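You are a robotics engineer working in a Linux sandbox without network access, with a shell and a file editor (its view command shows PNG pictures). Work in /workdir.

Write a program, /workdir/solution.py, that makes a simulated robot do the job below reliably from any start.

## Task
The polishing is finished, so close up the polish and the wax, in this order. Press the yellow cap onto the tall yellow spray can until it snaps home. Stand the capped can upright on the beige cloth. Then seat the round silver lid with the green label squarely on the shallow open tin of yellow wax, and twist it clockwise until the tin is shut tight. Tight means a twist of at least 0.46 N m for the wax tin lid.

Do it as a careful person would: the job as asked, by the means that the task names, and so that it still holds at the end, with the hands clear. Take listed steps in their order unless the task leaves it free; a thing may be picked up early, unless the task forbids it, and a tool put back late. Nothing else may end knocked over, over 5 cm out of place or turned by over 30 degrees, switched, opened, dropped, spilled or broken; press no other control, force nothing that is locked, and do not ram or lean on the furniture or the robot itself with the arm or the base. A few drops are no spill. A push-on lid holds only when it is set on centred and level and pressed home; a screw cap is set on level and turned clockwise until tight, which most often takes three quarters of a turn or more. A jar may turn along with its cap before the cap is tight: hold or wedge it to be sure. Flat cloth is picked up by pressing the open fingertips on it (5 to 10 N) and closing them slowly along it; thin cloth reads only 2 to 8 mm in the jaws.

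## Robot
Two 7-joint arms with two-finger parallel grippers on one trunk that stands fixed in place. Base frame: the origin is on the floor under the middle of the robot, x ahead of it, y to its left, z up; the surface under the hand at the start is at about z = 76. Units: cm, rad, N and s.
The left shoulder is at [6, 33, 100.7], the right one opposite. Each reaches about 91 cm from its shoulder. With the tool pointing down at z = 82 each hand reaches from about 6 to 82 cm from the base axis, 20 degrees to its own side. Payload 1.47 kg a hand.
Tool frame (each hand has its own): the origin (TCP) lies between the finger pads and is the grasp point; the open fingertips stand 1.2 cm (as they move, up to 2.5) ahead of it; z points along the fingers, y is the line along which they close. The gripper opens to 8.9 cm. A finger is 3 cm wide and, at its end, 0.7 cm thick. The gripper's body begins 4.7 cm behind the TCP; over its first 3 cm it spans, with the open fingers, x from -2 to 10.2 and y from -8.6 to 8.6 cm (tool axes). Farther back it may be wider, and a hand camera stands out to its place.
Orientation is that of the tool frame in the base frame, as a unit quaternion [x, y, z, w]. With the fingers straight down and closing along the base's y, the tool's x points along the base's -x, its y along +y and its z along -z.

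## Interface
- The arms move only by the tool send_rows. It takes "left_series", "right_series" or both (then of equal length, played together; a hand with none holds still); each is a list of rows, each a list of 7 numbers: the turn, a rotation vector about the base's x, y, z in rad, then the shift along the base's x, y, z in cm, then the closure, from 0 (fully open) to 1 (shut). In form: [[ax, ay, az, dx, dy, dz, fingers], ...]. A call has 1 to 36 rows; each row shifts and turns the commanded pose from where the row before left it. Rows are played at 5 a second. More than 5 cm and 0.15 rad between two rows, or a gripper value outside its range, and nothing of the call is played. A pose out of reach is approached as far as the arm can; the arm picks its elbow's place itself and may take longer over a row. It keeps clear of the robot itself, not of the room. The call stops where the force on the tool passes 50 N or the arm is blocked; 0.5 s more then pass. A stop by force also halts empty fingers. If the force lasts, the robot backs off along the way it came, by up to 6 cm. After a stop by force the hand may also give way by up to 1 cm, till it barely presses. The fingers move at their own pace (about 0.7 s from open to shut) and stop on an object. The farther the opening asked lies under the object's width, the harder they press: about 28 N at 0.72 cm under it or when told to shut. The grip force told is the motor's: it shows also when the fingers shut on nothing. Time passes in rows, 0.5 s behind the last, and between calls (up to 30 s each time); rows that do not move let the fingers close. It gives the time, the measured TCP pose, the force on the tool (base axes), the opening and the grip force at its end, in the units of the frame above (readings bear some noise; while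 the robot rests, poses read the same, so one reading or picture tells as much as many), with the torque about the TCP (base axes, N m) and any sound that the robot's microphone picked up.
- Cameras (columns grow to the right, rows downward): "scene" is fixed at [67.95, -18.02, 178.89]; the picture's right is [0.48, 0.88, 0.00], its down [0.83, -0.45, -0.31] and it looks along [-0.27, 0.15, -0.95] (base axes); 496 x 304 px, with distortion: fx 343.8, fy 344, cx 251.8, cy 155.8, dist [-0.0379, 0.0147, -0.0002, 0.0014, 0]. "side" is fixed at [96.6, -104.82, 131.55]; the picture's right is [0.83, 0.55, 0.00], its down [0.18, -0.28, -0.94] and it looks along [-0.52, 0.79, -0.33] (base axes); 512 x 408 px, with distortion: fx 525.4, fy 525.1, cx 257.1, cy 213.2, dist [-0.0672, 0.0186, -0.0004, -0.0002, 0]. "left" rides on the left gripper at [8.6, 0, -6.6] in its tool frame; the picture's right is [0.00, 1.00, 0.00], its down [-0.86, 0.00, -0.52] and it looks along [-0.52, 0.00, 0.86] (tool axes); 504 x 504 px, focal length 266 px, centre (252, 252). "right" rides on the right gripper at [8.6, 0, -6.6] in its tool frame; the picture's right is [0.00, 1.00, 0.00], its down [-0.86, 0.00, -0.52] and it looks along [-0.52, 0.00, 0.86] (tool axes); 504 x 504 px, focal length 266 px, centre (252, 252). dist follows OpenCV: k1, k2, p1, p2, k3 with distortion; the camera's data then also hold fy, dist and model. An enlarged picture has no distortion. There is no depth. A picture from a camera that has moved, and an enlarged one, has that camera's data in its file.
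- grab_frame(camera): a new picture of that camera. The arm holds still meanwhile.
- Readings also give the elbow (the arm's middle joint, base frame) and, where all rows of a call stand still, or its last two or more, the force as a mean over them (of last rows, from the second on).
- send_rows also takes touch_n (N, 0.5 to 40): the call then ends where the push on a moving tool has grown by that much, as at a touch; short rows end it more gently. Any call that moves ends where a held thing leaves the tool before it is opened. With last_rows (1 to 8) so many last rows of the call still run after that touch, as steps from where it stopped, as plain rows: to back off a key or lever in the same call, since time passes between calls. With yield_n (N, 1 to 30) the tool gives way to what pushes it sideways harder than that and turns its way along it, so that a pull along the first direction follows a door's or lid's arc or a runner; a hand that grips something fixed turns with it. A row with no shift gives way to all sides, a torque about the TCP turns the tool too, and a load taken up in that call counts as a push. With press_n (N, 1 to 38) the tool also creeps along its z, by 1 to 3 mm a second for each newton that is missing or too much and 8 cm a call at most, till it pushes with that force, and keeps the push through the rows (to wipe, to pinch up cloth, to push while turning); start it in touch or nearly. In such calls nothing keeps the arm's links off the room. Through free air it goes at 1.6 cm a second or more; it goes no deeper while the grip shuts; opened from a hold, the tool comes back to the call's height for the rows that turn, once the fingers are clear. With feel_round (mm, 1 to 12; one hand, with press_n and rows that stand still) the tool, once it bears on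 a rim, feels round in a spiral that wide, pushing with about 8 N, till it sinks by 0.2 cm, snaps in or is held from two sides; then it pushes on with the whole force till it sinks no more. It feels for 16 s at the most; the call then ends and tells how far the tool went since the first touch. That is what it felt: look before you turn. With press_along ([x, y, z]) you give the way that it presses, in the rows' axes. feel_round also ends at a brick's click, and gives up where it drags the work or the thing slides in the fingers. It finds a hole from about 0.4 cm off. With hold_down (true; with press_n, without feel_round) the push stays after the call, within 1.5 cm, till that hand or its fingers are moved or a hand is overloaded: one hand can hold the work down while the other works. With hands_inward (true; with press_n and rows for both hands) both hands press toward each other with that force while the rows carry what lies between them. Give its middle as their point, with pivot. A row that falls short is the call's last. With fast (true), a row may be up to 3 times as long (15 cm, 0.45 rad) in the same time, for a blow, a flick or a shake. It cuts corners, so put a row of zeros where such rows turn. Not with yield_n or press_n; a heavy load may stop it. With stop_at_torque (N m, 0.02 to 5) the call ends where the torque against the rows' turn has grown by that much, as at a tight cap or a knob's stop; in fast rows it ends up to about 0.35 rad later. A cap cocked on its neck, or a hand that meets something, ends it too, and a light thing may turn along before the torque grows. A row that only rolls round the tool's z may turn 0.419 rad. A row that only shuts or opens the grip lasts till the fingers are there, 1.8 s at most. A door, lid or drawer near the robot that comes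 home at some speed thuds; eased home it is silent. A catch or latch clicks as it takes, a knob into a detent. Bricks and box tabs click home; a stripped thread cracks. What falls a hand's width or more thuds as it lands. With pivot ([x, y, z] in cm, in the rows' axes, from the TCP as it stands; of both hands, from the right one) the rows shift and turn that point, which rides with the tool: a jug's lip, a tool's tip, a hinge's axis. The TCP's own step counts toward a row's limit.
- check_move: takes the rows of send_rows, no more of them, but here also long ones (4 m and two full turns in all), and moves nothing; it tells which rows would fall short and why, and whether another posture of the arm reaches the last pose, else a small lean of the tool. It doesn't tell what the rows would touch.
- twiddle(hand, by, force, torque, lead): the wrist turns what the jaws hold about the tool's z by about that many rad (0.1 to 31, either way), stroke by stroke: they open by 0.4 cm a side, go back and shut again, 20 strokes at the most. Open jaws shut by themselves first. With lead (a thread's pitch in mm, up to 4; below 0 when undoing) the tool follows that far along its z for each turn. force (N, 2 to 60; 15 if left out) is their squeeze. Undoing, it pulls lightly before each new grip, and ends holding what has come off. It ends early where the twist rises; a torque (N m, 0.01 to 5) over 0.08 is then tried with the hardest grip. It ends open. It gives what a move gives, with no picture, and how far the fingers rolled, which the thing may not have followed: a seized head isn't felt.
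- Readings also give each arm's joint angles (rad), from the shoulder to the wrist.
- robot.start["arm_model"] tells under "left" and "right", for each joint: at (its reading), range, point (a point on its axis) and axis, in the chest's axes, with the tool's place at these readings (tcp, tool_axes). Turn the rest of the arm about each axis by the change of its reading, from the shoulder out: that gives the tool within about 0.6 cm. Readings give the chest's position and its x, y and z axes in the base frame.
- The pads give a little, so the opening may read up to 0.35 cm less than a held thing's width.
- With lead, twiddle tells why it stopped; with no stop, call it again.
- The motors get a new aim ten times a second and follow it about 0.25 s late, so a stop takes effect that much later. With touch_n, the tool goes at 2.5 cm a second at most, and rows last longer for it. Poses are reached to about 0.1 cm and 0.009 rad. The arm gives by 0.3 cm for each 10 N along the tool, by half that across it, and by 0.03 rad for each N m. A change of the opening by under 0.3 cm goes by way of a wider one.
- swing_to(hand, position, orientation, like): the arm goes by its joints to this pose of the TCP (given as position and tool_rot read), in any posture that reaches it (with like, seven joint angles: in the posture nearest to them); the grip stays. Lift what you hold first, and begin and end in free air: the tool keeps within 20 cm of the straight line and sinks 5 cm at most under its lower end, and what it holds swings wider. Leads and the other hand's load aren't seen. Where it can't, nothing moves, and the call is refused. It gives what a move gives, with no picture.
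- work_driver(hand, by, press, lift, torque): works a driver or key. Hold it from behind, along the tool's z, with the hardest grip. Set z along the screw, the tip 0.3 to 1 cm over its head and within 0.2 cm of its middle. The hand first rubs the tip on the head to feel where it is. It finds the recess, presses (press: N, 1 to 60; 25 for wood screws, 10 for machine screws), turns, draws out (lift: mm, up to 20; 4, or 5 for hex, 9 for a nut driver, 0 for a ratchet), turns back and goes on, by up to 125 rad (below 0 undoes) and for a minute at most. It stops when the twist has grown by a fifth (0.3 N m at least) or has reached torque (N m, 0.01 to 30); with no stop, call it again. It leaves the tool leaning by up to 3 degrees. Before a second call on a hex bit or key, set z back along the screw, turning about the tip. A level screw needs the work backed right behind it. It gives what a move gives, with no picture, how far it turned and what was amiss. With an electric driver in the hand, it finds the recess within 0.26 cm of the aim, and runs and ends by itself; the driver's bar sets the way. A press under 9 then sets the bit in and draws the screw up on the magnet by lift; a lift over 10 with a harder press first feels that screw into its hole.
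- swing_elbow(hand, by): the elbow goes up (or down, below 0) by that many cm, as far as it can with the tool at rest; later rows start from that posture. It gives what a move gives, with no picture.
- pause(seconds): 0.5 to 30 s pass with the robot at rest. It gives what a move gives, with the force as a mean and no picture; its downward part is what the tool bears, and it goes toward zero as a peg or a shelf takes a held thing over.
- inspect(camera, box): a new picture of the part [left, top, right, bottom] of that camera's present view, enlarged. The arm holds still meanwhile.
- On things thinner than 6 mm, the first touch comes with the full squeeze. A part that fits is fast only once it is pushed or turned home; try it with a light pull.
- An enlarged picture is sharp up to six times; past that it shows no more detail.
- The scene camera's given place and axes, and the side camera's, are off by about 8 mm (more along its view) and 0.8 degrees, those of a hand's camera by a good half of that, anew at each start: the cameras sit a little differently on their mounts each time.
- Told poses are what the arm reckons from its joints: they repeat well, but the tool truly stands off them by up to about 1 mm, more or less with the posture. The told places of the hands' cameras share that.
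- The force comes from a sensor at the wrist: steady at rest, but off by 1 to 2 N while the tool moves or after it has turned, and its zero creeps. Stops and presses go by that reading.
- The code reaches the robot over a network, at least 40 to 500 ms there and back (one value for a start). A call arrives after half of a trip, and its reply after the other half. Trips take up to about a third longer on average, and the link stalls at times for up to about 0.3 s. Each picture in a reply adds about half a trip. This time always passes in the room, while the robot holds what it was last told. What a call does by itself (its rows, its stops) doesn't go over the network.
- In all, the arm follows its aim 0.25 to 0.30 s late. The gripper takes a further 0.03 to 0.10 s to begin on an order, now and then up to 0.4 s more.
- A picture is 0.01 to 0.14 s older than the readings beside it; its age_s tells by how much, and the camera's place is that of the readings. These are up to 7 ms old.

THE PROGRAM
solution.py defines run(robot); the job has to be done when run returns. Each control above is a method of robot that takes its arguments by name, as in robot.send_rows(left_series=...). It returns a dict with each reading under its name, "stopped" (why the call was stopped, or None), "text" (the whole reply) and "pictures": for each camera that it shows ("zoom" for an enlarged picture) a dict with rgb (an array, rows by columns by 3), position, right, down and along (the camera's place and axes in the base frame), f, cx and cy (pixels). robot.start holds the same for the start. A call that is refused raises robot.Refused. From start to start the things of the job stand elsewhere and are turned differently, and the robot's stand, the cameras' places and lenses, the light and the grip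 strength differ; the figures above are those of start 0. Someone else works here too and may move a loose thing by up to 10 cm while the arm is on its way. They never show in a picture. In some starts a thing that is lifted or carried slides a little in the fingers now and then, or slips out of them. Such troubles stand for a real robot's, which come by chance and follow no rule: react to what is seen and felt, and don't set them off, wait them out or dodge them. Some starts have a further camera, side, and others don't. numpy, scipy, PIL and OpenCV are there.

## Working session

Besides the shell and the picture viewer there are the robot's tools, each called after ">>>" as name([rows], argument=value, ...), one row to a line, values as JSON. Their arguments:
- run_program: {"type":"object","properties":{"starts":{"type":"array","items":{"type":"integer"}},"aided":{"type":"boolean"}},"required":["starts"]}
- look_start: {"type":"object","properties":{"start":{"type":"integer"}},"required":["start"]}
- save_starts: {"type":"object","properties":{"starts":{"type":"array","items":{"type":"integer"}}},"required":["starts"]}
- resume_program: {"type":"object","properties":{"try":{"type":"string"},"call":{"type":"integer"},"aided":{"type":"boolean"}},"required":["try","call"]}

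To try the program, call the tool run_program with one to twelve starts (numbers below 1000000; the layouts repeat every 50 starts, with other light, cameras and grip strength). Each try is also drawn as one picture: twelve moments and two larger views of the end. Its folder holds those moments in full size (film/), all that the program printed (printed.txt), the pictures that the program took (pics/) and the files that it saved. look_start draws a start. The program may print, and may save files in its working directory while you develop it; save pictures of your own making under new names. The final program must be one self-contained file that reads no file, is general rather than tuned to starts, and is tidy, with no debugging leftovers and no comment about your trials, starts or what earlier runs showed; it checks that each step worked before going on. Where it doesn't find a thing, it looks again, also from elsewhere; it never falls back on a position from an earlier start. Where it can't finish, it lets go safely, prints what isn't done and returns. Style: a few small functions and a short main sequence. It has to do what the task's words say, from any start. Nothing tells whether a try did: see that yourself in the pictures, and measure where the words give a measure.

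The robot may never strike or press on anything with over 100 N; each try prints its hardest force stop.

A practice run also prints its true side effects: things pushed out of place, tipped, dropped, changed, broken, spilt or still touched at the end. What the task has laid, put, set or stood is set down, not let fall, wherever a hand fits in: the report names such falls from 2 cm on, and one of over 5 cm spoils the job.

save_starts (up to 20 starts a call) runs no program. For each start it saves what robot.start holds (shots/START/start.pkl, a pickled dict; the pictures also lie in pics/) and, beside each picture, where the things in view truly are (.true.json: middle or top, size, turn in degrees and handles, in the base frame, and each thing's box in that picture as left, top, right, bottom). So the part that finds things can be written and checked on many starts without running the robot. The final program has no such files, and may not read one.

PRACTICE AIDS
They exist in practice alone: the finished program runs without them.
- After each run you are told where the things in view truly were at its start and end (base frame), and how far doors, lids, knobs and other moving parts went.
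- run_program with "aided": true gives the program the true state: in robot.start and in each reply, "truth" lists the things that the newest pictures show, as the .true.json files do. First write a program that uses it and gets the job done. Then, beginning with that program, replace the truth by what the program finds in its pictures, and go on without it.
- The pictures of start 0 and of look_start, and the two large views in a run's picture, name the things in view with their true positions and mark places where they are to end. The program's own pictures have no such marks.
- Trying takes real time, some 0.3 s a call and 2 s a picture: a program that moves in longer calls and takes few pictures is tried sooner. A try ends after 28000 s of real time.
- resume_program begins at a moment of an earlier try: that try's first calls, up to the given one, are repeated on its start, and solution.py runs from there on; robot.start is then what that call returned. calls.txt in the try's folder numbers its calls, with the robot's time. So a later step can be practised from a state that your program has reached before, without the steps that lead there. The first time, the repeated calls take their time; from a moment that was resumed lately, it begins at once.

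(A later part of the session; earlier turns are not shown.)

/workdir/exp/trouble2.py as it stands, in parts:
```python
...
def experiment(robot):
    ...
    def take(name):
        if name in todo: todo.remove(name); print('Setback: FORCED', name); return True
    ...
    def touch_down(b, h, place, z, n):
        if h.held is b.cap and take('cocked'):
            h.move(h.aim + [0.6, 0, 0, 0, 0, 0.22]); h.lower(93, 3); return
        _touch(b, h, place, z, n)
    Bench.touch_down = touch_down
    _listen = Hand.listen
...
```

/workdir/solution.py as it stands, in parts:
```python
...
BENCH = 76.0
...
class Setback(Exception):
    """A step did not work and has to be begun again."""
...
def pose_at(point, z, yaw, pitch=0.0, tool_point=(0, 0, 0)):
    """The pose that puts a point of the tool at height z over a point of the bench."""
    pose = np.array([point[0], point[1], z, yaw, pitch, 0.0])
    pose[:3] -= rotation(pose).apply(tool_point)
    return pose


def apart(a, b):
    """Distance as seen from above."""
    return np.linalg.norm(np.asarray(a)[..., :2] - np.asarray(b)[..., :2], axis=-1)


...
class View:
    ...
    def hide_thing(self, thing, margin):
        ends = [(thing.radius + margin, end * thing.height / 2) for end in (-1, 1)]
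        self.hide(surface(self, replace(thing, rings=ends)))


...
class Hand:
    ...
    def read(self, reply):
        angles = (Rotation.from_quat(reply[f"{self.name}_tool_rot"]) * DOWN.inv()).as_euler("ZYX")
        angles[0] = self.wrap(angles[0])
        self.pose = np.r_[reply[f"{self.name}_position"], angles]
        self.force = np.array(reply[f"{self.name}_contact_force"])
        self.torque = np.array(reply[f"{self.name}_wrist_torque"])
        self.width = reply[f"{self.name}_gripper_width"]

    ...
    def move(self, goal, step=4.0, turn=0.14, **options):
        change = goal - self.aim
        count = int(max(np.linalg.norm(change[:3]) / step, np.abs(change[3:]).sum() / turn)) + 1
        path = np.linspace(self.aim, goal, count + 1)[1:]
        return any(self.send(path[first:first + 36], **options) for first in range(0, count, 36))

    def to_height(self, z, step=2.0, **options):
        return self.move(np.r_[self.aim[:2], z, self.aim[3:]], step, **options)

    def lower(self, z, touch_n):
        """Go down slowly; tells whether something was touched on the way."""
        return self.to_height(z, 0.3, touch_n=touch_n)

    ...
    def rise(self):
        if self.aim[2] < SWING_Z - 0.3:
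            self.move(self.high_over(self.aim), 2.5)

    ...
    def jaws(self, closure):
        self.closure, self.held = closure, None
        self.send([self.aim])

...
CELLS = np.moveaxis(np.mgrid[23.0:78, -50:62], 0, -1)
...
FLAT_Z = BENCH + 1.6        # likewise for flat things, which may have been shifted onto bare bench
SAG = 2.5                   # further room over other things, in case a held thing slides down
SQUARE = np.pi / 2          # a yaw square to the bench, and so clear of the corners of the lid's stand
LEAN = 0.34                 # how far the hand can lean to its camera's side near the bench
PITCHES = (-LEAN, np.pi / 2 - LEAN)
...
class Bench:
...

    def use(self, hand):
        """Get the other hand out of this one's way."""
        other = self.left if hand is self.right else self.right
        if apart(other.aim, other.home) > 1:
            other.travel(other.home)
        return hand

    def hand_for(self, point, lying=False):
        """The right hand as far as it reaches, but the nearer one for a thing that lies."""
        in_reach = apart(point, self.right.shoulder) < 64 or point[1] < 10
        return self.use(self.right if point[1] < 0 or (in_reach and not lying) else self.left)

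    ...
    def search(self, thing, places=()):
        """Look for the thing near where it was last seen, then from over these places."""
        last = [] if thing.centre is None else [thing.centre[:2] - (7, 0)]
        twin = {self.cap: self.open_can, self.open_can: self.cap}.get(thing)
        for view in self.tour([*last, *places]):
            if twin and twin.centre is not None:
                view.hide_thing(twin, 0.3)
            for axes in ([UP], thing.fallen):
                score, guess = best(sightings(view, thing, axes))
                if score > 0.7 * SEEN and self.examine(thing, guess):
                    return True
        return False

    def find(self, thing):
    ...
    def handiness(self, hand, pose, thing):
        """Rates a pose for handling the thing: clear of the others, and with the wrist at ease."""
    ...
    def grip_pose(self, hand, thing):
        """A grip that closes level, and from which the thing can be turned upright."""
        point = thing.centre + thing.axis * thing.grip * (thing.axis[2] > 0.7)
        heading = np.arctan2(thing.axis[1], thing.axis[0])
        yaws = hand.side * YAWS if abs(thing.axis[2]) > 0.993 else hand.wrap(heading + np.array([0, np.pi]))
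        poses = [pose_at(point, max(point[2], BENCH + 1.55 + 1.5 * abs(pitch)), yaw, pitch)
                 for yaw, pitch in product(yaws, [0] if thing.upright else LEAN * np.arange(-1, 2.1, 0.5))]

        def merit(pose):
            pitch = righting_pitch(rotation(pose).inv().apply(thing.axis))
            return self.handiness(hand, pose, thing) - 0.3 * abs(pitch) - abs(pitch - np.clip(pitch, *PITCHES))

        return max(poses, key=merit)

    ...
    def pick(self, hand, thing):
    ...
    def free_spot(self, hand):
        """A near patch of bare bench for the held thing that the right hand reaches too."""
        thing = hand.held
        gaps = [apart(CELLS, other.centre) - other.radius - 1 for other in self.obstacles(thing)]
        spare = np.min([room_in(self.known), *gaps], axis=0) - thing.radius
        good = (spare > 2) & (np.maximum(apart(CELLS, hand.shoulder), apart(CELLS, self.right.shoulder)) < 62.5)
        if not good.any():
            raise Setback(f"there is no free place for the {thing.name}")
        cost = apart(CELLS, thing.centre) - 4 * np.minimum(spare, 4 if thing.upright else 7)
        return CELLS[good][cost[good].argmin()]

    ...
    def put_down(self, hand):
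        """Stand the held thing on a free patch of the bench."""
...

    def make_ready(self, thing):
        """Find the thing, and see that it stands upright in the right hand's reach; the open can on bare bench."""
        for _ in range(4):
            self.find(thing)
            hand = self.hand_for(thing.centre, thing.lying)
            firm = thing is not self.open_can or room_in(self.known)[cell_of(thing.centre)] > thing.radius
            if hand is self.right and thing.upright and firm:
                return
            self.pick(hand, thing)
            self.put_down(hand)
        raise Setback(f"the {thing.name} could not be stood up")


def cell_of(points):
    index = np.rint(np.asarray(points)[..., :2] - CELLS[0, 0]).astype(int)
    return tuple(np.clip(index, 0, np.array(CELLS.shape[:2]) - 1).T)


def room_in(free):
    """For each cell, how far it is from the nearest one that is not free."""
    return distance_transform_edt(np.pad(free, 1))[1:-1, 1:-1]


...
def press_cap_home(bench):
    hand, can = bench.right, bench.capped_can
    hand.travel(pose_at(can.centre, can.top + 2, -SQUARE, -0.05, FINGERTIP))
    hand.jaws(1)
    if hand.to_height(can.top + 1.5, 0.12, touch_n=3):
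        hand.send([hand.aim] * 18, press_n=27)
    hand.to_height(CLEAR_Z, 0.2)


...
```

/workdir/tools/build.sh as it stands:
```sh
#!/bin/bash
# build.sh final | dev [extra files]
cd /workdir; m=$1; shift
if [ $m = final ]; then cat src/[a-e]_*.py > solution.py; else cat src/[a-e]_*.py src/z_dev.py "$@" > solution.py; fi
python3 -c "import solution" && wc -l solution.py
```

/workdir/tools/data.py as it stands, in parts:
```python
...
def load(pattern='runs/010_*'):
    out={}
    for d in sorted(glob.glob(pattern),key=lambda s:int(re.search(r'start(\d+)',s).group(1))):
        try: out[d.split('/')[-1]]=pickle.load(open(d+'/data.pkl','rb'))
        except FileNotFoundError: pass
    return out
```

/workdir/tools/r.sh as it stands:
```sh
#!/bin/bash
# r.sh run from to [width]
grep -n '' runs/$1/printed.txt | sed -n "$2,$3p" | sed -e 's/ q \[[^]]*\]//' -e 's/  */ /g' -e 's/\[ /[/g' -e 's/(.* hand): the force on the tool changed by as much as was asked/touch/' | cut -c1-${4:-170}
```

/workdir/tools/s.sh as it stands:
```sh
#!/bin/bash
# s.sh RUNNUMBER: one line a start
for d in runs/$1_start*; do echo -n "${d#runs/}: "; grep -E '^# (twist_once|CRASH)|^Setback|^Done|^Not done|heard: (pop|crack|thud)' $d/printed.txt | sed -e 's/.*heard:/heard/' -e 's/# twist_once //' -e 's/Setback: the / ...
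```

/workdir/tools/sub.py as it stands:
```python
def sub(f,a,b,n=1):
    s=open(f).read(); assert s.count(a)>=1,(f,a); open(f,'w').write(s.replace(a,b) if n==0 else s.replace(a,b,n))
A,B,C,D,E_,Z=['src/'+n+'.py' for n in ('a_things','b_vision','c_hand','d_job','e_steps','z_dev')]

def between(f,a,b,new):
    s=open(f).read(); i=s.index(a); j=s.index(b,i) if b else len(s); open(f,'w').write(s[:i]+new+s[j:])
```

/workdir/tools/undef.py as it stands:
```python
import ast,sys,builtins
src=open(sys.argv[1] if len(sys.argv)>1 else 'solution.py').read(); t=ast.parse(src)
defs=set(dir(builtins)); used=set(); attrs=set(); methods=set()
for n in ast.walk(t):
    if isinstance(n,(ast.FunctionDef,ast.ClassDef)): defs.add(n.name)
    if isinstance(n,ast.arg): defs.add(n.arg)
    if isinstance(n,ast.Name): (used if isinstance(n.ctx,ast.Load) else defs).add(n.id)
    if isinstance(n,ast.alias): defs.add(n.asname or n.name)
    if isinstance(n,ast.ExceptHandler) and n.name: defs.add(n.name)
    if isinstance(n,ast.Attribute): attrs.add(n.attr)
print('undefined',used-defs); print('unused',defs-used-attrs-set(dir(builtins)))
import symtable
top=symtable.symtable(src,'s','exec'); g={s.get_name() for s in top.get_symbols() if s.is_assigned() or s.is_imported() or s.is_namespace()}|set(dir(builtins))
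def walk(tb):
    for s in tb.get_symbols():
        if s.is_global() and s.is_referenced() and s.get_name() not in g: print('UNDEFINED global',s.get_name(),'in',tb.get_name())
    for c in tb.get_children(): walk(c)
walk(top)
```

>>> run_program(starts=[37,38,39,40,41,45], aided=true)

```text
start 37: the program ran to its end; ended at 361 s after 197 calls; force stops 0; side effects: none; picture: runs/048_start37/film.png
truly, at the start (base frame, cm): furniture polish can middle [40.3, 28.2, 85.7], turned -127.0 degrees; polishing cloth middle [56.6, -32.0, 76.8], its own corners [[50.6, -19.0, 76.1], [58.4, -34.1, 76.1], [60.9, -44.9, 76.1], [70.4, -30.9, 76.1]], 70% lying open; wax tin middle [36.2, -15.3, 77.1], turned -90.0 degrees; wax tin lid middle [40.0, 3.0, 83.5], turned -90.0 degrees; maple test block middle [40.0, 3.0, 79.5], turned -90.0 degrees; lid middle [36.0, -25.0, 78.6], turned -90.0 degrees; cross screwdriver middle [54.5, -3.0, 77.5], turned -86.0 degrees
truly, at the end (base frame, cm): furniture polish can middle [57.7, -33.1, 85.9], turned -129.0 degrees; polishing cloth middle [56.7, -32.0, 76.6], its own corners [[50.6, -18.9, 76.1], [58.3, -34.1, 76.0], [61.0, -44.9, 76.1], [70.4, -30.8, 76.3]], 69% lying open; wax tin middle [36.2, -15.3, 77.1], turned -90.0 degrees; lid middle [57.6, -33.0, 95.1], turned -92.0 degrees
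truly, parts that move: first tuning key turns from 0 (shut) to 360 (open) degrees: 0 at the start, 0 to 0 on the way, 0 at the end; third tuning key turns from 0 (shut) to 360 (open) degrees: 0 at the start, 0 to 0 on the way, 0 at the end; fifth tuning key turns from 0 (shut) to 360 (open) degrees: 0 at the start, 0 to 0 on the way, 0 at the end; second tuning key turns from 0 (shut) to 360 (open) degrees: 0 at the start, 0 to 0 on the way, 0 at the end; fourth tuning key turns from 0 (shut) to 360 (open) degrees: -0 at the start, -0 to -0 on the way, -0 at the end

start 38: the program ran to its end; ended at 405 s after 212 calls; force stops 0; side effects: none; picture: runs/048_start38/film.png
truly, at the start (base frame, cm): furniture polish can middle [49.7, 24.3, 85.7], turned -126.0 degrees; polishing cloth middle [61.6, -22.0, 76.8], its own corners [[55.6, -9.0, 76.1], [63.4, -24.1, 76.1], [65.9, -34.9, 76.1], [75.4, -20.9, 76.1]], 70% lying open; wax tin middle [37.0, -5.8, 77.1], turned -4.0 degrees; wax tin lid middle [45.0, 13.0, 83.5], turned -90.0 degrees; lid middle [41.0, -15.0, 78.6], turned -90.0 degrees; maple test block middle [45.0, 13.0, 79.5], turned -90.0 degrees; cross screwdriver middle [59.5, 7.0, 77.5], turned -86.0 degrees; spare pickup middle [65.5, 12.0, 76.8], turned -90.0 degrees
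truly, at the end (base frame, cm): furniture polish can middle [62.5, -22.8, 85.9], turned -125.0 degrees; polishing cloth middle [61.6, -22.0, 76.5], its own corners [[55.6, -8.9, 76.1], [63.2, -24.1, 76.0], [65.9, -34.9, 76.1], [75.4, -20.8, 76.2]], 70% lying open; wax tin middle [37.0, -5.8, 77.1], turned -4.0 degrees; lid middle [62.4, -22.6, 95.1], turned 110.0 degrees; guitar neck middle [63.9, -45.7, 78.7], turned -90.0 degrees; bench brush middle [61.8, 31.9, 78.3], turned -90.0 degrees
truly, parts that move: first tuning key turns from 0 (shut) to 360 (open) degrees: 0 at the start, 0 to 0 on the way, 0 at the end; second tuning key turns from 0 (shut) to 360 (open) degrees: 0 at the start, 0 to 0 on the way, 0 at the end; third tuning key turns from 0 (shut) to 360 (open) degrees: 0 at the start, 0 to 0 on the way, 0 at the end; fourth tuning key turns from 0 (shut) to 360 (open) degrees: -0 at the start, -0 to -0 on the way, -0 at the end; fifth tuning key turns from 0 (shut) to 360 (open) degrees: 0 at the start, 0 to 0 on the way, 0 at the end

start 39: the program ran to its end; ended at 979 s after 548 calls; force stops 0; side effects: none; picture: runs/048_start39/film.png
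truly, at the start (base frame, cm): furniture polish can middle [39.5, 2.2, 85.7], turned -130.0 degrees; polishing cloth middle [66.6, -27.0, 76.8], its own corners [[60.5, -14.0, 76.1], [68.4, -29.1, 76.1], [70.8, -39.9, 76.1], [80.4, -25.9, 76.1]], 70% lying open; wax tin middle [49.9, -5.5, 77.1], turned -9.0 degrees; wax tin lid middle [50.0, 8.0, 83.5], turned -90.0 degrees; lid middle [46.0, -20.0, 78.6], turned -90.0 degrees; maple test block middle [50.0, 8.0, 79.5], turned -90.0 degrees
truly, at the end (base frame, cm): furniture polish can middle [40.1, 11.9, 85.7], turned -131.0 degrees; polishing cloth middle [66.6, -27.0, 76.8], its own corners [[60.5, -14.0, 76.1], [68.4, -29.1, 76.1], [70.8, -39.9, 76.1], [80.4, -25.9, 76.1]], 70% lying open; wax tin middle [49.9, -5.5, 77.1], turned -9.0 degrees

start 40: the program ran to its end; ended at 384 s after 206 calls; force stops 0; side effects: none; picture: runs/048_start40/film.png
truly, at the start (base frame, cm): furniture polish can middle [43.6, 42.7, 85.7], turned 57.0 degrees; polishing cloth middle [61.6, -27.0, 76.8], its own corners [[55.6, -14.0, 76.1], [63.4, -29.1, 76.1], [65.9, -39.9, 76.1], [75.4, -25.9, 76.1]], 70% lying open; wax tin middle [37.0, -9.2, 77.1], turned 53.0 degrees; wax tin lid middle [45.0, 8.0, 83.5], turned -90.0 degrees; lid middle [41.0, -20.0, 78.6], turned -90.0 degrees; maple test block middle [45.0, 8.0, 79.5], turned -90.0 degrees
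truly, at the end (base frame, cm): furniture polish can middle [62.5, -27.5, 85.9], turned 59.0 degrees; polishing cloth middle [61.7, -27.0, 76.5], its own corners [[55.6, -13.9, 76.1], [63.2, -29.1, 76.0], [65.9, -39.9, 76.1], [75.4, -25.8, 76.3]], 69% lying open; wax tin middle [37.0, -9.2, 77.1], turned 53.0 degrees; lid middle [62.4, -27.3, 95.1], turned -88.0 degrees
truly, parts that move: first tuning key turns from 0 (shut) to 360 (open) degrees: 0 at the start, 0 to 0 on the way, 0 at the end; second tuning key turns from 0 (shut) to 360 (open) degrees: 0 at the start, 0 to 0 on the way, 0 at the end; third tuning key turns from 0 (shut) to 360 (open) degrees: 0 at the start, 0 to 0 on the way, 0 at the end; fourth tuning key turns from 0 (shut) to 360 (open) degrees: -0 at the start, -0 to -0 on the way, -0 at the end; fifth tuning key turns from 0 (shut) to 360 (open) degrees: 0 at the start, 0 to 0 on the way, 0 at the end

start 41: the program ran to its end; ended at 375 s after 204 calls; force stops 0; side effects: none; picture: runs/048_start41/film.png
truly, at the start (base frame, cm): furniture polish can middle [36.3, 43.5, 85.7], turned 57.0 degrees; polishing cloth middle [56.6, -22.0, 76.8], its own corners [[50.5, -9.0, 76.1], [58.4, -24.1, 76.1], [60.9, -34.9, 76.1], [70.4, -20.9, 76.1]], 70% lying open; wax tin middle [29.4, -3.7, 77.1], turned -102.0 degrees; wax tin lid middle [40.0, 13.0, 83.5], turned -90.0 degrees; lid middle [36.0, -15.0, 78.6], turned -90.0 degrees; maple test block middle [40.0, 13.0, 79.5], turned -90.0 degrees; bench brush middle [56.8, 31.9, 78.3], turned -90.0 degrees
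truly, at the end (base frame, cm): furniture polish can middle [57.8, -22.3, 85.9], turned 63.0 degrees; polishing cloth middle [56.6, -22.0, 76.5], its own corners [[50.5, -8.8, 76.1], [58.0, -24.0, 76.0], [61.0, -35.0, 76.1], [70.5, -20.9, 76.3]], 70% lying open; wax tin middle [29.4, -3.7, 77.1], turned -102.0 degrees; lid middle [57.9, -22.0, 95.2], turned -84.0 degrees; guitar neck middle [58.9, -45.7, 78.7], turned -90.0 degrees; bench brush middle [56.8, 31.9, 78.3], turned -90.0 degrees
truly, parts that move: first tuning key turns from 0 (shut) to 360 (open) degrees: 0 at the start, 0 to 0 on the way, 0 at the end; second tuning key turns from 0 (shut) to 360 (open) degrees: 0 at the start, 0 to 0 on the way, 0 at the end; third tuning key turns from 0 (shut) to 360 (open) degrees: 0 at the start, 0 to 0 on the way, 0 at the end; fourth tuning key turns from 0 (shut) to 360 (open) degrees: -0 at the start, -0 to -0 on the way, -0 at the end; fifth tuning key turns from 0 (shut) to 360 (open) degrees: 0 at the start, 0 to 0 on the way, 0 at the end

start 45: the program ran to its end; ended at 505 s after 253 calls; force stops 0; side effects: none; picture: runs/048_start45/film.png
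truly, at the start (base frame, cm): furniture polish can middle [45.3, 33.5, 85.7], turned 8.0 degrees; polishing cloth middle [56.6, -27.0, 76.8], its own corners [[50.5, -14.0, 76.1], [58.4, -29.1, 76.1], [60.8, -39.9, 76.1], [70.4, -25.9, 76.1]], 70% lying open; wax tin middle [29.8, 8.6, 77.1], turned -47.0 degrees; lid middle [36.0, -20.0, 78.6], turned -90.0 degrees; wax tin lid middle [40.0, 8.0, 83.5], turned -90.0 degrees; maple test block middle [40.0, 8.0, 79.5], turned -90.0 degrees; cross screwdriver middle [54.5, 2.0, 77.5], turned -86.0 degrees; penlight battery middle [64.0, -6.5, 78.5], turned -90.0 degrees; spare pickup middle [60.5, 7.0, 76.8], turned -90.0 degrees
truly, at the end (base frame, cm): furniture polish can middle [58.0, -27.2, 85.9], turned 9.0 degrees; polishing cloth middle [57.0, -27.0, 76.5], its own corners [[50.9, -13.8, 76.1], [58.2, -29.1, 76.0], [61.1, -40.1, 76.1], [70.9, -26.2, 76.3]], 71% lying open; wax tin middle [29.8, 8.6, 77.1], turned -47.0 degrees; lid middle [58.0, -27.0, 95.1], turned -95.0 degrees; guitar neck middle [58.9, -50.7, 78.7], turned -90.0 degrees; bench brush middle [56.8, 26.9, 78.3], turned -90.0 degrees
truly, parts that move: tools drawer slides from 0 (shut) to 400 (open) mm: 0 at the start, 0 to 0 on the way, 0 at the end; second tuning key turns from 0 (shut) to 360 (open) degrees: 0 at the start, 0 to 0 on the way, 0 at the end; third tuning key turns from 0 (shut) to 360 (open) degrees: 0 at the start, 0 to 0 on the way, 0 at the end; fourth tuning key turns from 0 (shut) to 360 (open) degrees: -0 at the start, -0 to -0 on the way, -0 at the end; fifth tuning key turns from 0 (shut) to 360 (open) degrees: 0 at the start, 0 to 0 on the way, 0 at the end; first tuning key turns from 0 (shut) to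 360 (open) degrees: 0 at the start, 0 to 0 on the way, 0 at the end
```

```bash
cd /workdir; bash tools/s.sh 048 700
```

```text
048_start37: Setback: FORCED edge;!capped can slid down to the bench;Setback: FORCED down;!capped can slid in the fingers;Done. [];
048_start38: Setback: FORCED capdrop;!yellow cap slid in the fingers;Done. [];
048_start39: Setback: FORCED cocked;!fingers missed the capped can;13 !right hand met something on its way;Not done [];
048_start40: Setback: FORCED opendown;!spray can slid in the fingers;Setback: FORCED deaf;Done. [];
048_start41: Setback: FORCED caphigh;!yellow cap slipped out of the fingers;Setback: FORCED edge2;!capped can slid down to the bench;Done. [];
048_start45: Setback: FORCED pop;heard pop;!cap came off the can;Done. [];
```

```bash
cd /workdir && n=$(grep -n FORCED runs/048_start39/printed.txt | cut -d: -f1); bash tools/r.sh 048_start39 $((n-12)) $((n+42)) 170; echo; n=$(grep -n FORCED runs/048_start38/printed.txt | cut -d: -f1); bash tools/r.sh 048_start38 $((n)) $((n+16)) 170
```

```text
38: r 82.1 [39.57 -19.92 106.52 1.88 0. -0. ] f [-0.3 0.6 0.6] t [-0.07 0.13 0.06] w 8.88 0.0
39: r 86.0 [46.09 -20.03 106.52 -1.57 0. -0. ] f [-0.5 0.6 0.5] t [-0.07 0.07 0.05] w 8.88 0.0
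40: r 93.8 [46.08 -20.01 88.5 -1.57 0. -0. ] f [0.2 0. 0. ] t [0. 0.03 0. ] w 8.88 0.0 touch_n=8
41: r 96.2 [46.07 -19.96 84.17 -1.57 -0. -0. ] f [-0.1 0. -0.1] t [0.01 -0.01 0. ] w 8.88 0.1 touch_n=8
42:# spot p25 True [0.7, 0.84] yellow cap [46.07 -20.07 78.6 ] tilt 0.0 ERR [0.07 -0.07 0. ] true tilt 0
43: r 97.2 [46.08 -20.09 83.37 -1.57 -0. -0. ] f [-0.1 0. 0. ] t [0. -0.01 0. ] w 8.88 0.1
44: r 101.0 [46.1 -20.06 78.73 -1.57 -0. -0. ] f [-0.1 -0.1 0. ] t [0.03 -0.02 -0.01] w 8.88 0.1 touch_n=4
45: r 102.8 [46.09 -20.06 78.73 -1.57 -0. 0. ] f [0.1 -0.3 -0.2] t [0.05 0.01 0. ] w 5.67 27.7
46: r 105.8 [46.06 -20.03 90.49 -1.57 -0. 0. ] f [0.2 -0.1 -0.1] t [0.03 0.04 -0.01] w 5.67 27.7
47: r 110.2 [39.54 2.16 102.43 -1.57 -0. -0. ] f [0.3 -0.2 -0.1] t [0.03 0.04 -0.01] w 5.67 28.3
48:# check_grasp p26 1.07 [-0. 0.13 -0. ] yellow cap [39.54 2.15 102.3 ] tilt 0.1 ERR [0.04 -0.05 -0.1 ] true tilt 1
49:# spot p26 True [1.07, 0.35] spray can [39.59 2.14 85.75] tilt 0.0 ERR [0.09 -0.06 0.05] true tilt 0
50:Setback: FORCED cocked
51: r 112.3 [40.07 2.15 102.47 -1.57 -0.01 0.22] f [0.2 0. -0.2] t [0.02 0.02 0. ] w 5.67 27.5
52: r 116.9 [40.15 2.22 97.2 -1.57 -0.01 0.22] f [0.1 0. 0.7] t [-0.03 0.02 0. ] w 5.67 27.6 touch_n=3 stopped in row 20 touch
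53: r 118.1 [40.15 2.22 97.2 -1.57 -0.01 0.22] f [0. 0.2 0. ] t [-0.03 0. 0. ] w 8.88 0.2
54: r 119.5 [40.14 2.2 106.57 -1.57 -0. 0.22] f [0.1 0.2 0.2] t [-0.03 0.02 -0.01] w 8.88 0.2
55: r 120.8 [39.62 2.11 106.49 -1.57 -0. -0. ] f [-0.1 0. 0.1] t [-0.02 0. -0.01] w 8.88 0.1
56: r 123.2 [39.6 2.17 102.52 -1.57 -0. -0. ] f [0.2 0.2 -0.1] t [-0.04 0.03 0. ] w 8.88 0.0 touch_n=8
57:# spot p27 True [0.2, 0.01] capped can [39.62 2.15 86.8 ] tilt 0.0 ERR [0.12 -0.05 1.1 ] true tilt 0
58: r 124.8 [39.55 0.86 102.21 -1.57 -0.05 -0. ] f [-0.1 0. 0. ] t [0.01 -0.01 0. ] w 8.88 0.0 touch_n=8
59: r 126.2 [39.63 0.85 102.21 -1.57 -0.05 -0. ] f [0.1 0.2 0. ] t [-0.03 0.01 0. ] w 0.0 23.0
60: r 129.3 [39.62 0.93 101.09 -1.57 -0.05 -0. ] f [-0.2 -0.2 1.3] t [0.06 -0.05 0. ] w 0.0 23.3 touch_n=3 stopped in row 12 touch
61: r 133.5 [39.86 0.99 95.56 -1.57 -0.02 0.02] f [-3.9 -1.5 26.5] t [0.37 -0.02 0.05] w 0.0 22.2 press_n=27
62: r 141.1 [39.59 0.48 100.78 -1.57 -0.05 -0. ] f [-0.2 -0.2 -0.1] t [0.02 -0.04 -0.01] w 0.0 23.4
63: r 142.6 [39.59 0.49 100.78 -1.57 -0.05 -0. ] f [-0.1 -0.1 -0.1] t [0.02 -0.01 -0.01] w 8.88 0.0
64: r 143.4 [39.58 2.2 99.81 -1.57 0. 0. ] f [-0.3 -0.3 0.1] t [0.05 -0.06 0. ] w 8.88 0.1
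65: r 147.0 [39.68 2.17 95.56 -1.57 0. 0. ] f [0.1 0.2 0.1] t [-0.03 0.03 0.01] w 8.88 0.0 touch_n=4
66: r 148.7 [39.58 2.22 95.78 -1.57 0. 0.01] f [-1. 0.1 3.5] t [0. 0.06 0.01] w 3.75 26.3
67:Setback: the fingers missed the capped can
68: r 149.9 [39.68 2.17 95.58 -1.57 0. 0. ] f [0.2 0.1 0. ] t [-0.02 0.04 0. ] w 8.88 0.1
69: r 151.6 [39.66 2.18 106.44 -1.57 0. -0. ] f [0. 0.2 -0.3] t [-0.04 0. 0. ] w 8.88 0.1
70: l 153.2 [33.01 49.96 110.02 0.7 0. 0. ] f [1.1 0.5 0.2] t [-0.09 0.17 0.01] w 8.88 0.1
71: r 155.8 [32.93 -34.02 109.99 -0.7 -0. 0. ] f [0.4 0. -0.3] t [-0.01 0. -0.02] w 8.88 0.0
72: r 156.6 [32.96 -33.98 110.02 -0.7 -0. 0. ] f [0.5 0. -0.4] t [-0.01 0. -0.02] w 8.88 0.1
73: l 157.4 [33.01 49.95 110.01 0.7 0. 0. ] f [1. 0.6 0.1] t [-0.1 0.16 0. ] w 8.88 0.1
74: r 160.1 [32.69 2.07 110.98 -0.2 -0. -0. ] f [0.5 -0.1 -0.4] t [-0.01 -0.05 -0.03] w 8.88 0.1
75: r 166.8 [41.9 0.65 107.49 -0.3 0. -0. ] f [0.6 -0.2 -0.3] t [0.02 -0.02 -0.03] w 8.88 0.0
76: r 170.4 [38.79 -2.12 102.49 -1.6 -0. -0. ] f [0. 0.2 0. ] t [-0.04 0.01 0.01] w 8.88 0.1
77: r 173.3 [48.78 -0.14 102.53 -3.1 -0. 0. ] f [0. 0.3 0.5] t [-0.04 0.06 0.02] w 8.88 0.1
78: r 176.1 [38.42 -0.24 102.49 1.88 0. 0. ] f [0. 0.1 0. ] t [-0.01 0.03 0.01] w 8.88 0.0
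79:# examine p32 False [0.01, 0.02] capped can [44.84 -0.3 78.85] tilt 90.0 [0.79 0.62 0. ] ERR [5.34 -2.6 -6.85] true tilt 0
80: r 177.5 [38.43 -0.23 106.48 1.88 0. -0. ] f [0.2 0.3 0. ] t [-0.04 0.06 0. ] w 8.88 0.1
81: r 182.8 [32.57 2.1 110.99 -0.2 -0. 0. ] f [0.6 -0.2 -0.6] t [0. -0.03 -0.04] w 8.88 0.0
82: r 184.1 [36.68 3.19 107.48 -0.3 -0. -0.01] f [0.6 -0.3 -0.6] t [0.04 -0.04 -0.03] w 8.88 0.2
83: r 186.8 [33.43 0.5 102.45 -1.6 -0. 0. ] f [0.1 0.2 -0.2] t [-0.04 0.02 0. ] w 8.88 0.0
84: r 189.8 [43.47 2.49 102.53 -3.1 -0. -0. ] f [0.1 0.6 0.4] t [-0.08 0.06 0.02] w 8.88 0.0
85: r 192.6 [33.14 2.38 102.47 1.88 0. -0.01] f [-0.1 0.2 0. ] t [-0.02 0.02 0.01] w 8.88 0.1
86:# examine p37 True [0.41, 0.44] spray can [39.55 2.26 85.75] tilt 0.0 ERR [0.05 -0.04 0.05] true tilt 0
87: r 193.7 [33.16 2.37 102.47 1.89 0. -0. ] f [0. 0.2 0.3] t [-0.01 0.03 0.01] w 8.88 0.0
88: r 194.7 [33.15 2.36 106.47 1.89 0. -0. ] f [0.1 0.4 -0.2] t [-0.05 0.04 0. ] w 8.88 0.2
89: r 198.8 [39.57 2.26 106.52 -1.57 0. -0. ] f [0. 0.2 0.1] t [-0.04 0. 0. ] w 8.88 0.0
90: r 202.8 [39.57 2.26 98.48 -1.57 0. -0. ] f [0.1 -0.4 0. ] t [0.06 0.02 0. ] w 8.88 0.1 touch_n=8
91:# spot p38 True [0.41, 0.35] spray can [39.56 2.21 85.75] tilt 0.0 ERR [0.06 -0.09 0.05] true tilt 0
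92: r 203.8 [39.58 2.18 97.69 -1.57 0. -0. ] f [0.3 -0.3 0.1] t [0.04 0.04 0. ] w 8.88 0.1

79:Setback: FORCED capdrop
80: r 174.2 [37.16 20.89 97.88 -1.57 -0. -0. ] f [-0.2 -0.1 0.3] t [0.02 -0.04 0. ] w 5.68 27.3 touch_n=4 stopped in row 17 touch
81:# check_grasp p35 0.61 [-0.18 2.99 -0.01] yellow cap [37.14 20.7 94.89] tilt 0.5 ERR [0.04 -0.4 -0.21] true tilt 0
82:Setback: the yellow cap slid in the fingers
83:# free_spot [36. 6.]
84: r 178.0 [37.16 20.82 107.4 -1.57 -0. -0. ] f [0.1 0.1 0.1] t [-0.02 0.02 0. ] w 5.68 27.6
85: r 181.4 [36.03 6.11 93.42 -1.57 -0.01 0. ] f [0. -0.2 0. ] t [0.02 -0.01 -0.01] w 5.68 28.2
86:# check_grasp p36 0.81 [-0.18 2.99 -0.01] yellow cap [36.04 5.9 90.43] tilt 0.2 ERR [-0.06 -0.4 -0.17] true tilt 0
87: r 183.1 [36.02 6.14 93.44 -1.57 -0.01 0. ] f [-0.1 -0.2 -0.1] t [0.03 -0.02 0. ] w 5.68 27.8
88: r 190.9 [36. 6.16 82.61 -1.57 -0.01 0. ] f [-0.1 0.4 0.6] t [-0.06 -0.02 0.01] w 5.68 27.8 touch_n=5
89: r 192.9 [36.03 6.17 81.39 -1.57 -0.01 0. ] f [-0.3 -0.6 0.5] t [0.02 0. 0.03] w 5.68 27.9 touch_n=5 stopped in row 7 touch
90: r 194.1 [36.03 6.17 81.38 -1.57 -0.01 0. ] f [0. -0.2 -0.3] t [0.02 0.01 0.01] w 8.88 0.1
91: r 196.8 [36. 6.15 106.46 -1.58 -0.01 -0. ] f [0.2 -0.4 -0.5] t [0.07 0.03 0.01] w 8.88 0.2
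92: r 197.7 [35.99 6.16 106.46 -1.58 -0.01 -0. ] f [0.4 -0.4 -0.5] t [0.05 0.07 0. ] w 8.88 0.0
93: l 198.4 [32.99 49.99 109.96 0.7 -0. 0. ] f [1.1 -0.2 -1. ] t [0.04 0.15 0.04] w 8.88 0.0
94: r 201.3 [32.96 -34.02 109.97 -0.7 -0. -0. ] f [-0.2 -1.4 -0.1] t [0.19 -0.05 -0.01] w 8.88 0.0
95: r 202.1 [32.99 -33.99 109.98 -0.7 -0. -0. ] f [-0.3 -1.6 -0.3] t [0.22 -0.05 -0.01] w 8.88 0.2
```

View /workdir/runs/048_start39/film.png

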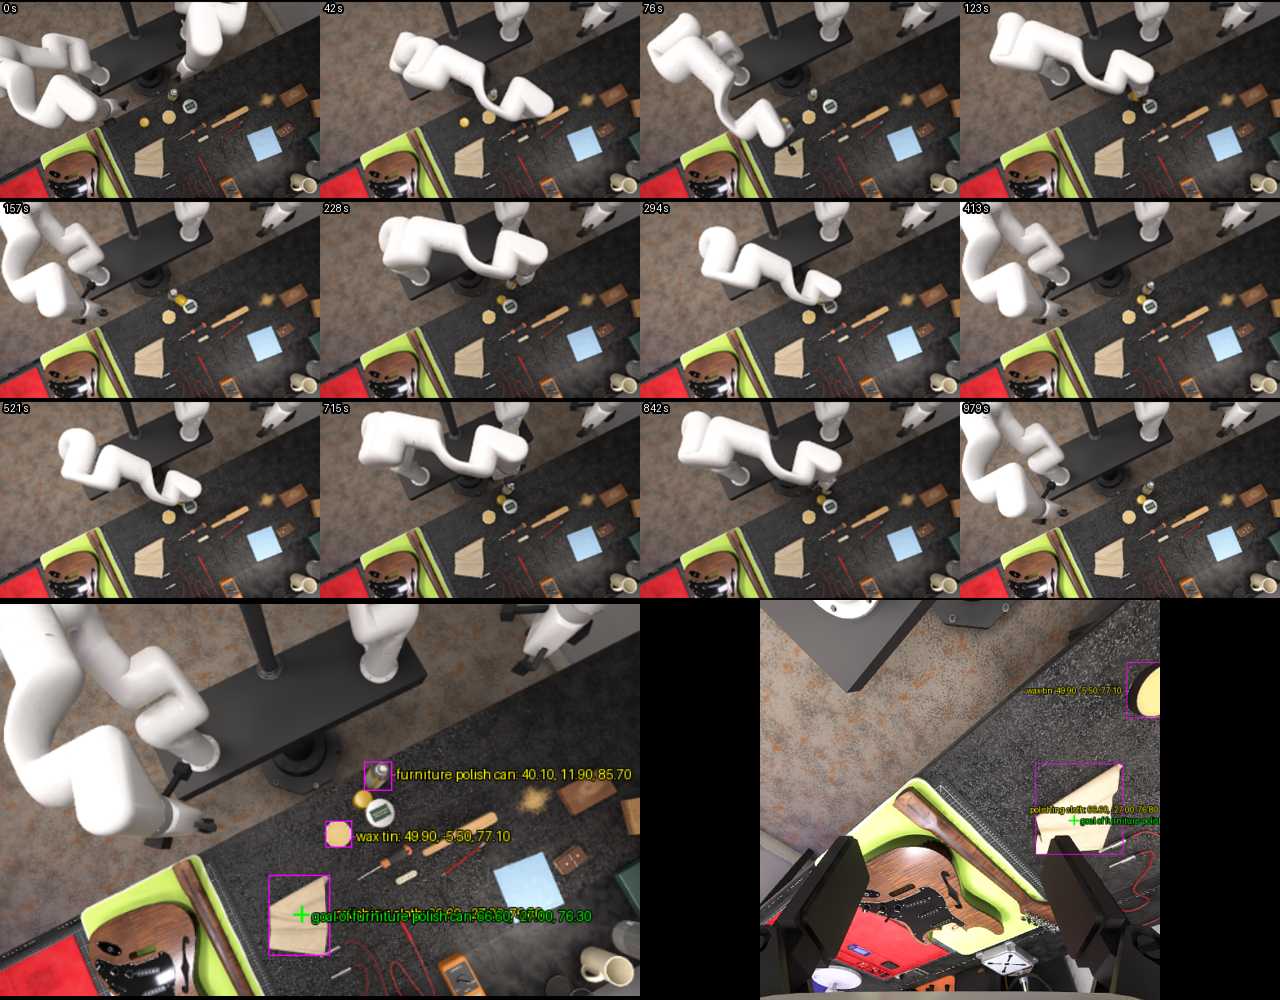

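```bash
cd /workdir && grep -h "touch_n=3" runs/0{35,38,41,47}_*/printed.txt | grep "w 0.0" | awk '{gsub(/\[ */,"["); print $5}' | sort -n | awk '{a[NR]=$1} END {print NR, a[1], a[2], a[int(NR/2)], a[NR-3], a[NR-2], a[NR-1], a[NR]}'; n=$(grep -n "met something" runs/048_start39/printed.txt | head -1 | cut -d: -f1); bash tools/r.sh 048_start39 $((n-8)) $((n)) 170; grep -h "spot.*capped" runs/0{35,38,41,47}_*/printed.txt | awk '{print $6}' | tr -d ']' | sort -n | head -8 | tr '\n' ' '
```

```text
49 100.02 100.04 100.17 100.23 100.23 100.25 100.26
116: r 273.6 [47.98 6.22 102.52 -3.1 -0.01 -0. ] f [0. 0.3 0.2] t [-0.05 0.06 0.02] w 8.88 0.0
117: r 276.3 [37.63 6.06 102.44 1.88 0. -0. ] f [0.1 0. 0. ] t [0. 0.04 0. ] w 8.88 0.1
118:# examine p49 True [0.41, 0.44] yellow cap [44.21 6.05 78.6 ] tilt 0.0 ERR [0.11 0.05 0. ] true tilt 0
119: r 279.2 [37.67 6.06 102.44 1.88 0. -0. ] f [0.2 0.1 0. ] t [-0.01 0.05 0. ] w 8.88 0.1
120: r 280.2 [37.67 6.03 106.41 1.88 0. -0. ] f [0. 0.1 -0.3] t [-0.01 0.03 0.01] w 8.88 0.0
121: r 285.8 [44.19 6.04 106.51 -0.21 -0. -0. ] f [0.4 -0.2 -0.4] t [0.01 -0.07 -0.04] w 8.88 0.0
122: r 293.6 [44.22 6.04 88.48 -0.21 -0. -0. ] f [0. 0. 0.] t [0. 0. 0.01] w 8.88 0.0 touch_n=8
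123: r 296.3 [44.17 6.17 84.93 -0.2 0.01 0.01] f [-0.7 -0.1 2.5] t [0.11 -0.02 0.04] w 8.97 0.9 touch_n=8 stopped in row 9 touch
124:Setback: the right hand met something on its way
0.36 0.37 0.38 0.39 0.39 0.39 0.4 0.41 
```

```bash
cd /workdir && cat > /tmp/e.py <<'E'
import sys; sys.path.insert(0,'tools')
from sub import *
sub(E_, """    if hand.to_height(can.top + 1.5, 0.12, touch_n=3):
""", """    if hand.to_height(can.top + 1.5, 0.12, touch_n=3) and hand.pose[2] < can.top + 3:   # a cocked cap stands higher
""")
sub(D, """SAG = 2.5 """, """HAND_ROOM = 12.0            # how far the tall can has to be from the cap for the hand to get at it
SAG = 2.5 """)
sub(D, """        poses = [pose_at(point, max(point[2], BENCH + 1.55 + 1.5 * abs(pitch)), yaw, pitch)
                 for yaw, pitch in product(yaws, [0] if thing.upright else LEAN * np.arange(-1, 2.1, 0.5))]
""", """        pitches = [0] if thing.upright else LEAN * np.arange(-1, 2.1, 0.5)
        heights = point[2] + np.array([0, 2] if thing is self.cap and thing.upright else [0])
        poses = [pose_at(point, max(z, BENCH + 1.55 + 1.5 * abs(pitch)), yaw, pitch)
                 for z, yaw, pitch in product(heights, yaws, pitches)]
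""")
sub(D, """            return self.handiness(hand, pose, thing) - 0.3 * abs(pitch) - abs(pitch - np.clip(pitch, *PITCHES))
""", """            awkward = 0.3 * abs(pitch) + abs(pitch - np.clip(pitch, *PITCHES)) + 0.4 * (pose[2] in heights[1:])
            return self.handiness(hand, pose, thing) - awkward
""")
sub(D, """        spare = np.min([room_in(self.known), *gaps], axis=0) - thing.radius
""", """        if self.twin(thing):
            gaps.append(apart(CELLS, self.twin(thing).centre) + thing.radius - HAND_ROOM)
        spare = np.min([room_in(self.known), *gaps], axis=0) - thing.radius
""")
sub(D, """        twin = {self.cap: self.open_can, self.open_can: self.cap}.get(thing)
""", "")
sub(D, """            if twin and twin.centre is not None:
                view.hide_thing(twin, 0.3)
""", """            if self.twin(thing):
                view.hide_thing(self.twin(thing), 0.3)
""")
sub(D, """    def use(self, hand):""", '''    def twin(self, thing):
        """Of the open can and its cap the other one, if its place is known."""
        other = {self.cap: self.open_can, self.open_can: self.cap}.get(thing)
        return other if other and other.centre is not None else None

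    def use(self, hand):''')
between(D, "    def make_ready(", "def cell_of(", '''    def make_ready(self, thing, shift=False):
        """Find the thing, and see that it stands upright and free within reach of the right hand."""
        for _ in range(4):
            self.find(thing)
            if thing is self.cap and apart(thing.centre, self.open_can.centre) < HAND_ROOM:
                self.make_ready(self.open_can, shift=True)
            if thing is self.open_can and room_in(self.known)[cell_of(thing.centre)] < thing.radius:
                shift = True   # only on the bare bench does it stand straight enough to be capped
            hand = self.hand_for(thing.centre, thing.lying)
            if hand is self.right and thing.upright and not shift:
                return
            self.pick(hand, thing)
            self.put_down(hand)
            shift = False
        raise Setback(f"the {thing.name} could not be stood up")


''')
E
python3 /tmp/e.py; bash tools/build.sh final; python3 tools/undef.py; awk 'length>120' solution.py
python3 - <<'E'
import glob, json, numpy as np
out=[]
for d in glob.glob('shots/*'):
    T={}
    for f in glob.glob(d+'/pics/*.true.json'):
        j=json.load(open(f)); j=j if isinstance(j,list) else j.get('things', j.get('objects', []))
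        for o in j: T[o['name']]=o
    if 'lid' in T and 'furniture polish can' in T:
        k='centre' if 'centre' in T['lid'] else 'middle'
        out.append((round(float(np.hypot(*(np.array(T['lid'][k])-T['furniture polish can'][k])[:2])),1), d[6:]))
print(len(out), sorted(out)[:6])
E
python3 - <<'E'
s=open('/workdir/exp/trouble2.py').read()
s=s.replace(s.split('\n')[0], "CASES = {39.5: ['cocked'], 49.7: ['beside'], 45.3: ['cocked2'], 41.5: ['block']}")
s=s.replace("        _touch(b, h, place, z, n)\n", """        if h.held is b.cap and take('cocked2'):
            h.move(h.aim + [0, 0.5, 0, 0, 0.12, 0]); h.lower(93, 3); return
        for name in ('beside', 'block'):
            if h.held is b.cap and take(name):
                d = b.stand.centre[:2] - b.open_can.centre[:2]; d /= np.linalg.norm(d)
                p = b.open_can.centre[:2] + (-4, -5.5) if name == 'beside' else b.stand.centre[:2] + (-6.3, 0)
                yaw = -0.9 if name == 'beside' else -0.05
                h.rise(); h.move(pose_at(p, 106, yaw)); h.to_height(81.2, 0.5, touch_n=5); h.jaws(0); b.cap.centre = np.r_[b.open_can.centre[:2], 100]
                raise Setback('FORCED dropped')
        _touch(b, h, place, z, n)
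""")
open('/workdir/exp/trouble3.py','w').write(s)
E
bash tools/build.sh dev exp/trouble3.py
```

```text
1144 solution.py
undefined set()
unused {'__init__', '_'}
UNDEFINED global self in top
20 [(31.2, '11'), (35.7, '13'), (39.9, '19'), (40.0, '17'), (43.2, '4'), (44.7, '15')]
1269 solution.py
```

>>> run_program(starts=[38,39,45,48], aided=true)

```text
start 38: the program ran to its end; ended at 438 s after 242 calls; force stops 0; side effects: none; picture: runs/049_start38/film.png
truly, at the start (base frame, cm): furniture polish can middle [49.7, 24.3, 85.7], turned -126.0 degrees; polishing cloth middle [61.6, -22.0, 76.8], its own corners [[55.6, -9.0, 76.1], [63.4, -24.1, 76.1], [65.9, -34.9, 76.1], [75.4, -20.9, 76.1]], 70% lying open; wax tin middle [37.0, -5.8, 77.1], turned -4.0 degrees; wax tin lid middle [45.0, 13.0, 83.5], turned -90.0 degrees; lid middle [41.0, -15.0, 78.6], turned -90.0 degrees; maple test block middle [45.0, 13.0, 79.5], turned -90.0 degrees; cross screwdriver middle [59.5, 7.0, 77.5], turned -86.0 degrees; spare pickup middle [65.5, 12.0, 76.8], turned -90.0 degrees
truly, at the end (base frame, cm): furniture polish can middle [62.5, -22.3, 85.9], turned -125.0 degrees; polishing cloth middle [61.7, -22.0, 76.6], its own corners [[55.6, -8.9, 76.1], [63.1, -24.2, 76.0], [65.9, -34.9, 76.1], [75.4, -20.9, 76.1]], 70% lying open; wax tin middle [37.0, -5.8, 77.1], turned -4.0 degrees; lid middle [62.4, -22.1, 95.1], turned -87.0 degrees; guitar neck middle [63.9, -45.7, 78.7], turned -90.0 degrees
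truly, parts that move: first tuning key turns from 0 (shut) to 360 (open) degrees: 0 at the start, 0 to 0 on the way, 0 at the end; second tuning key turns from 0 (shut) to 360 (open) degrees: 0 at the start, 0 to 0 on the way, 0 at the end; third tuning key turns from 0 (shut) to 360 (open) degrees: 0 at the start, 0 to 0 on the way, 0 at the end; fourth tuning key turns from 0 (shut) to 360 (open) degrees: -0 at the start, -0 to -0 on the way, -0 at the end

start 39: the program ran to its end; ended at 3888 s after 2002 calls; force stops 0; side effects: none; picture: runs/049_start39/film.png
truly, at the start (base frame, cm): furniture polish can middle [39.5, 2.2, 85.7], turned -130.0 degrees; polishing cloth middle [66.6, -27.0, 76.8], its own corners [[60.5, -14.0, 76.1], [68.4, -29.1, 76.1], [70.8, -39.9, 76.1], [80.4, -25.9, 76.1]], 70% lying open; wax tin middle [49.9, -5.5, 77.1], turned -9.0 degrees; wax tin lid middle [50.0, 8.0, 83.5], turned -90.0 degrees; lid middle [46.0, -20.0, 78.6], turned -90.0 degrees; maple test block middle [50.0, 8.0, 79.5], turned -90.0 degrees
truly, at the end (base frame, cm): furniture polish can middle [39.5, 2.2, 85.7], turned -130.0 degrees; polishing cloth middle [66.6, -27.0, 76.8], its own corners [[60.5, -14.0, 76.1], [68.4, -29.1, 76.1], [70.8, -39.9, 76.1], [80.4, -25.9, 76.1]], 70% lying open; wax tin middle [49.9, -5.5, 77.1], turned -9.0 degrees; lid middle [41.4, 2.2, 95.2], turned -91.0 degrees

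start 45: the program ran to its end; ended at 4585 s after 2244 calls; force stops 0; side effects: none; picture: runs/049_start45/film.png
truly, at the start (base frame, cm): furniture polish can middle [45.3, 33.5, 85.7], turned 8.0 degrees; polishing cloth middle [56.6, -27.0, 76.8], its own corners [[50.5, -14.0, 76.1], [58.4, -29.1, 76.1], [60.8, -39.9, 76.1], [70.4, -25.9, 76.1]], 70% lying open; wax tin middle [29.8, 8.6, 77.1], turned -47.0 degrees; lid middle [36.0, -20.0, 78.6], turned -90.0 degrees; wax tin lid middle [40.0, 8.0, 83.5], turned -90.0 degrees; maple test block middle [40.0, 8.0, 79.5], turned -90.0 degrees; cross screwdriver middle [54.5, 2.0, 77.5], turned -86.0 degrees; penlight battery middle [64.0, -6.5, 78.5], turned -90.0 degrees; spare pickup middle [60.5, 7.0, 76.8], turned -90.0 degrees
truly, at the end (base frame, cm): furniture polish can middle [36.8, 21.0, 85.7], turned 9.0 degrees; polishing cloth middle [56.6, -27.0, 76.8], its own corners [[50.5, -14.0, 76.1], [58.4, -29.1, 76.1], [60.8, -39.9, 76.1], [70.4, -25.9, 76.1]], 70% lying open; wax tin middle [29.8, 8.6, 77.1], turned -47.0 degrees; lid middle [36.6, 22.6, 95.3], turned -89.0 degrees; guitar neck middle [58.9, -50.7, 78.7], turned -90.0 degrees; bench brush middle [56.8, 26.9, 78.3], turned -90.0 degrees
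truly, parts that move: tools drawer slides from 0 (shut) to 400 (open) mm: 0 at the start, 0 to 0 on the way, 0 at the end; meter dial turns from 0 (shut) to 110 (open) degrees: 0 at the start, 0 to 0 on the way, 0 at the end

start 48: the program ran to its end; ended at 781 s after 345 calls; force stops 0; side effects: none; picture: runs/049_start48/film.png
truly, at the start (base frame, cm): furniture polish can middle [41.5, 34.0, 85.7], turned 24.0 degrees; polishing cloth middle [56.6, -27.0, 76.8], its own corners [[50.5, -14.0, 76.1], [58.4, -29.1, 76.1], [60.8, -39.9, 76.1], [70.4, -25.9, 76.1]], 70% lying open; wax tin middle [34.3, -4.5, 77.1], turned 108.0 degrees; wax tin lid middle [40.0, 8.0, 83.5], turned -90.0 degrees; maple test block middle [40.0, 8.0, 79.5], turned -90.0 degrees; lid middle [36.0, -20.0, 78.6], turned -90.0 degrees; cross screwdriver middle [54.5, 2.0, 77.5], turned -86.0 degrees; bench brush middle [56.8, 26.9, 78.3], turned -90.0 degrees; spare pickup middle [60.5, 7.0, 76.8], turned -90.0 degrees
truly, at the end (base frame, cm): furniture polish can middle [58.1, -27.8, 85.9], turned 26.0 degrees; polishing cloth middle [56.6, -27.0, 76.6], its own corners [[50.6, -13.9, 76.1], [58.2, -29.2, 76.0], [60.9, -39.9, 76.1], [70.4, -25.9, 76.3]], 70% lying open; wax tin middle [34.3, -4.5, 77.1], turned 108.0 degrees; lid middle [58.0, -27.6, 95.1], turned 80.0 degrees; guitar neck middle [58.9, -50.7, 78.7], turned -90.0 degrees; bench brush middle [56.8, 26.9, 78.3], turned -90.0 degrees
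truly, parts that move: second tuning key turns from 0 (shut) to 360 (open) degrees: 0 at the start, 0 to 0 on the way, 0 at the end; third tuning key turns from 0 (shut) to 360 (open) degrees: 0 at the start, 0 to 0 on the way, 0 at the end; first tuning key turns from 0 (shut) to 360 (open) degrees: 0 at the start, 0 to 0 on the way, 0 at the end; fourth tuning key turns from 0 (shut) to 360 (open) degrees: -0 at the start, -0 to -0 on the way, -0 at the end; fifth tuning key turns from 0 (shut) to 360 (open) degrees: 0 at the start, 0 to 0 on the way, 0 at the end
```

```bash
cd /workdir; bash tools/s.sh 049 700
```

```text
049_start38: Setback: FORCED beside;heard thud;Setback: FORCED dropped;Done. [];
049_start39: Setback: FORCED cocked;!cap is not on the can;13 !spray can is nowhere to be seen;Not done [];
049_start45: Setback: FORCED cocked2;!cap is not on the can;13 !spray can is nowhere to be seen;Not done [];
049_start48: Setback: FORCED block;Setback: FORCED dropped;2 !yellow cap slid in the fingers;Done. [];
```

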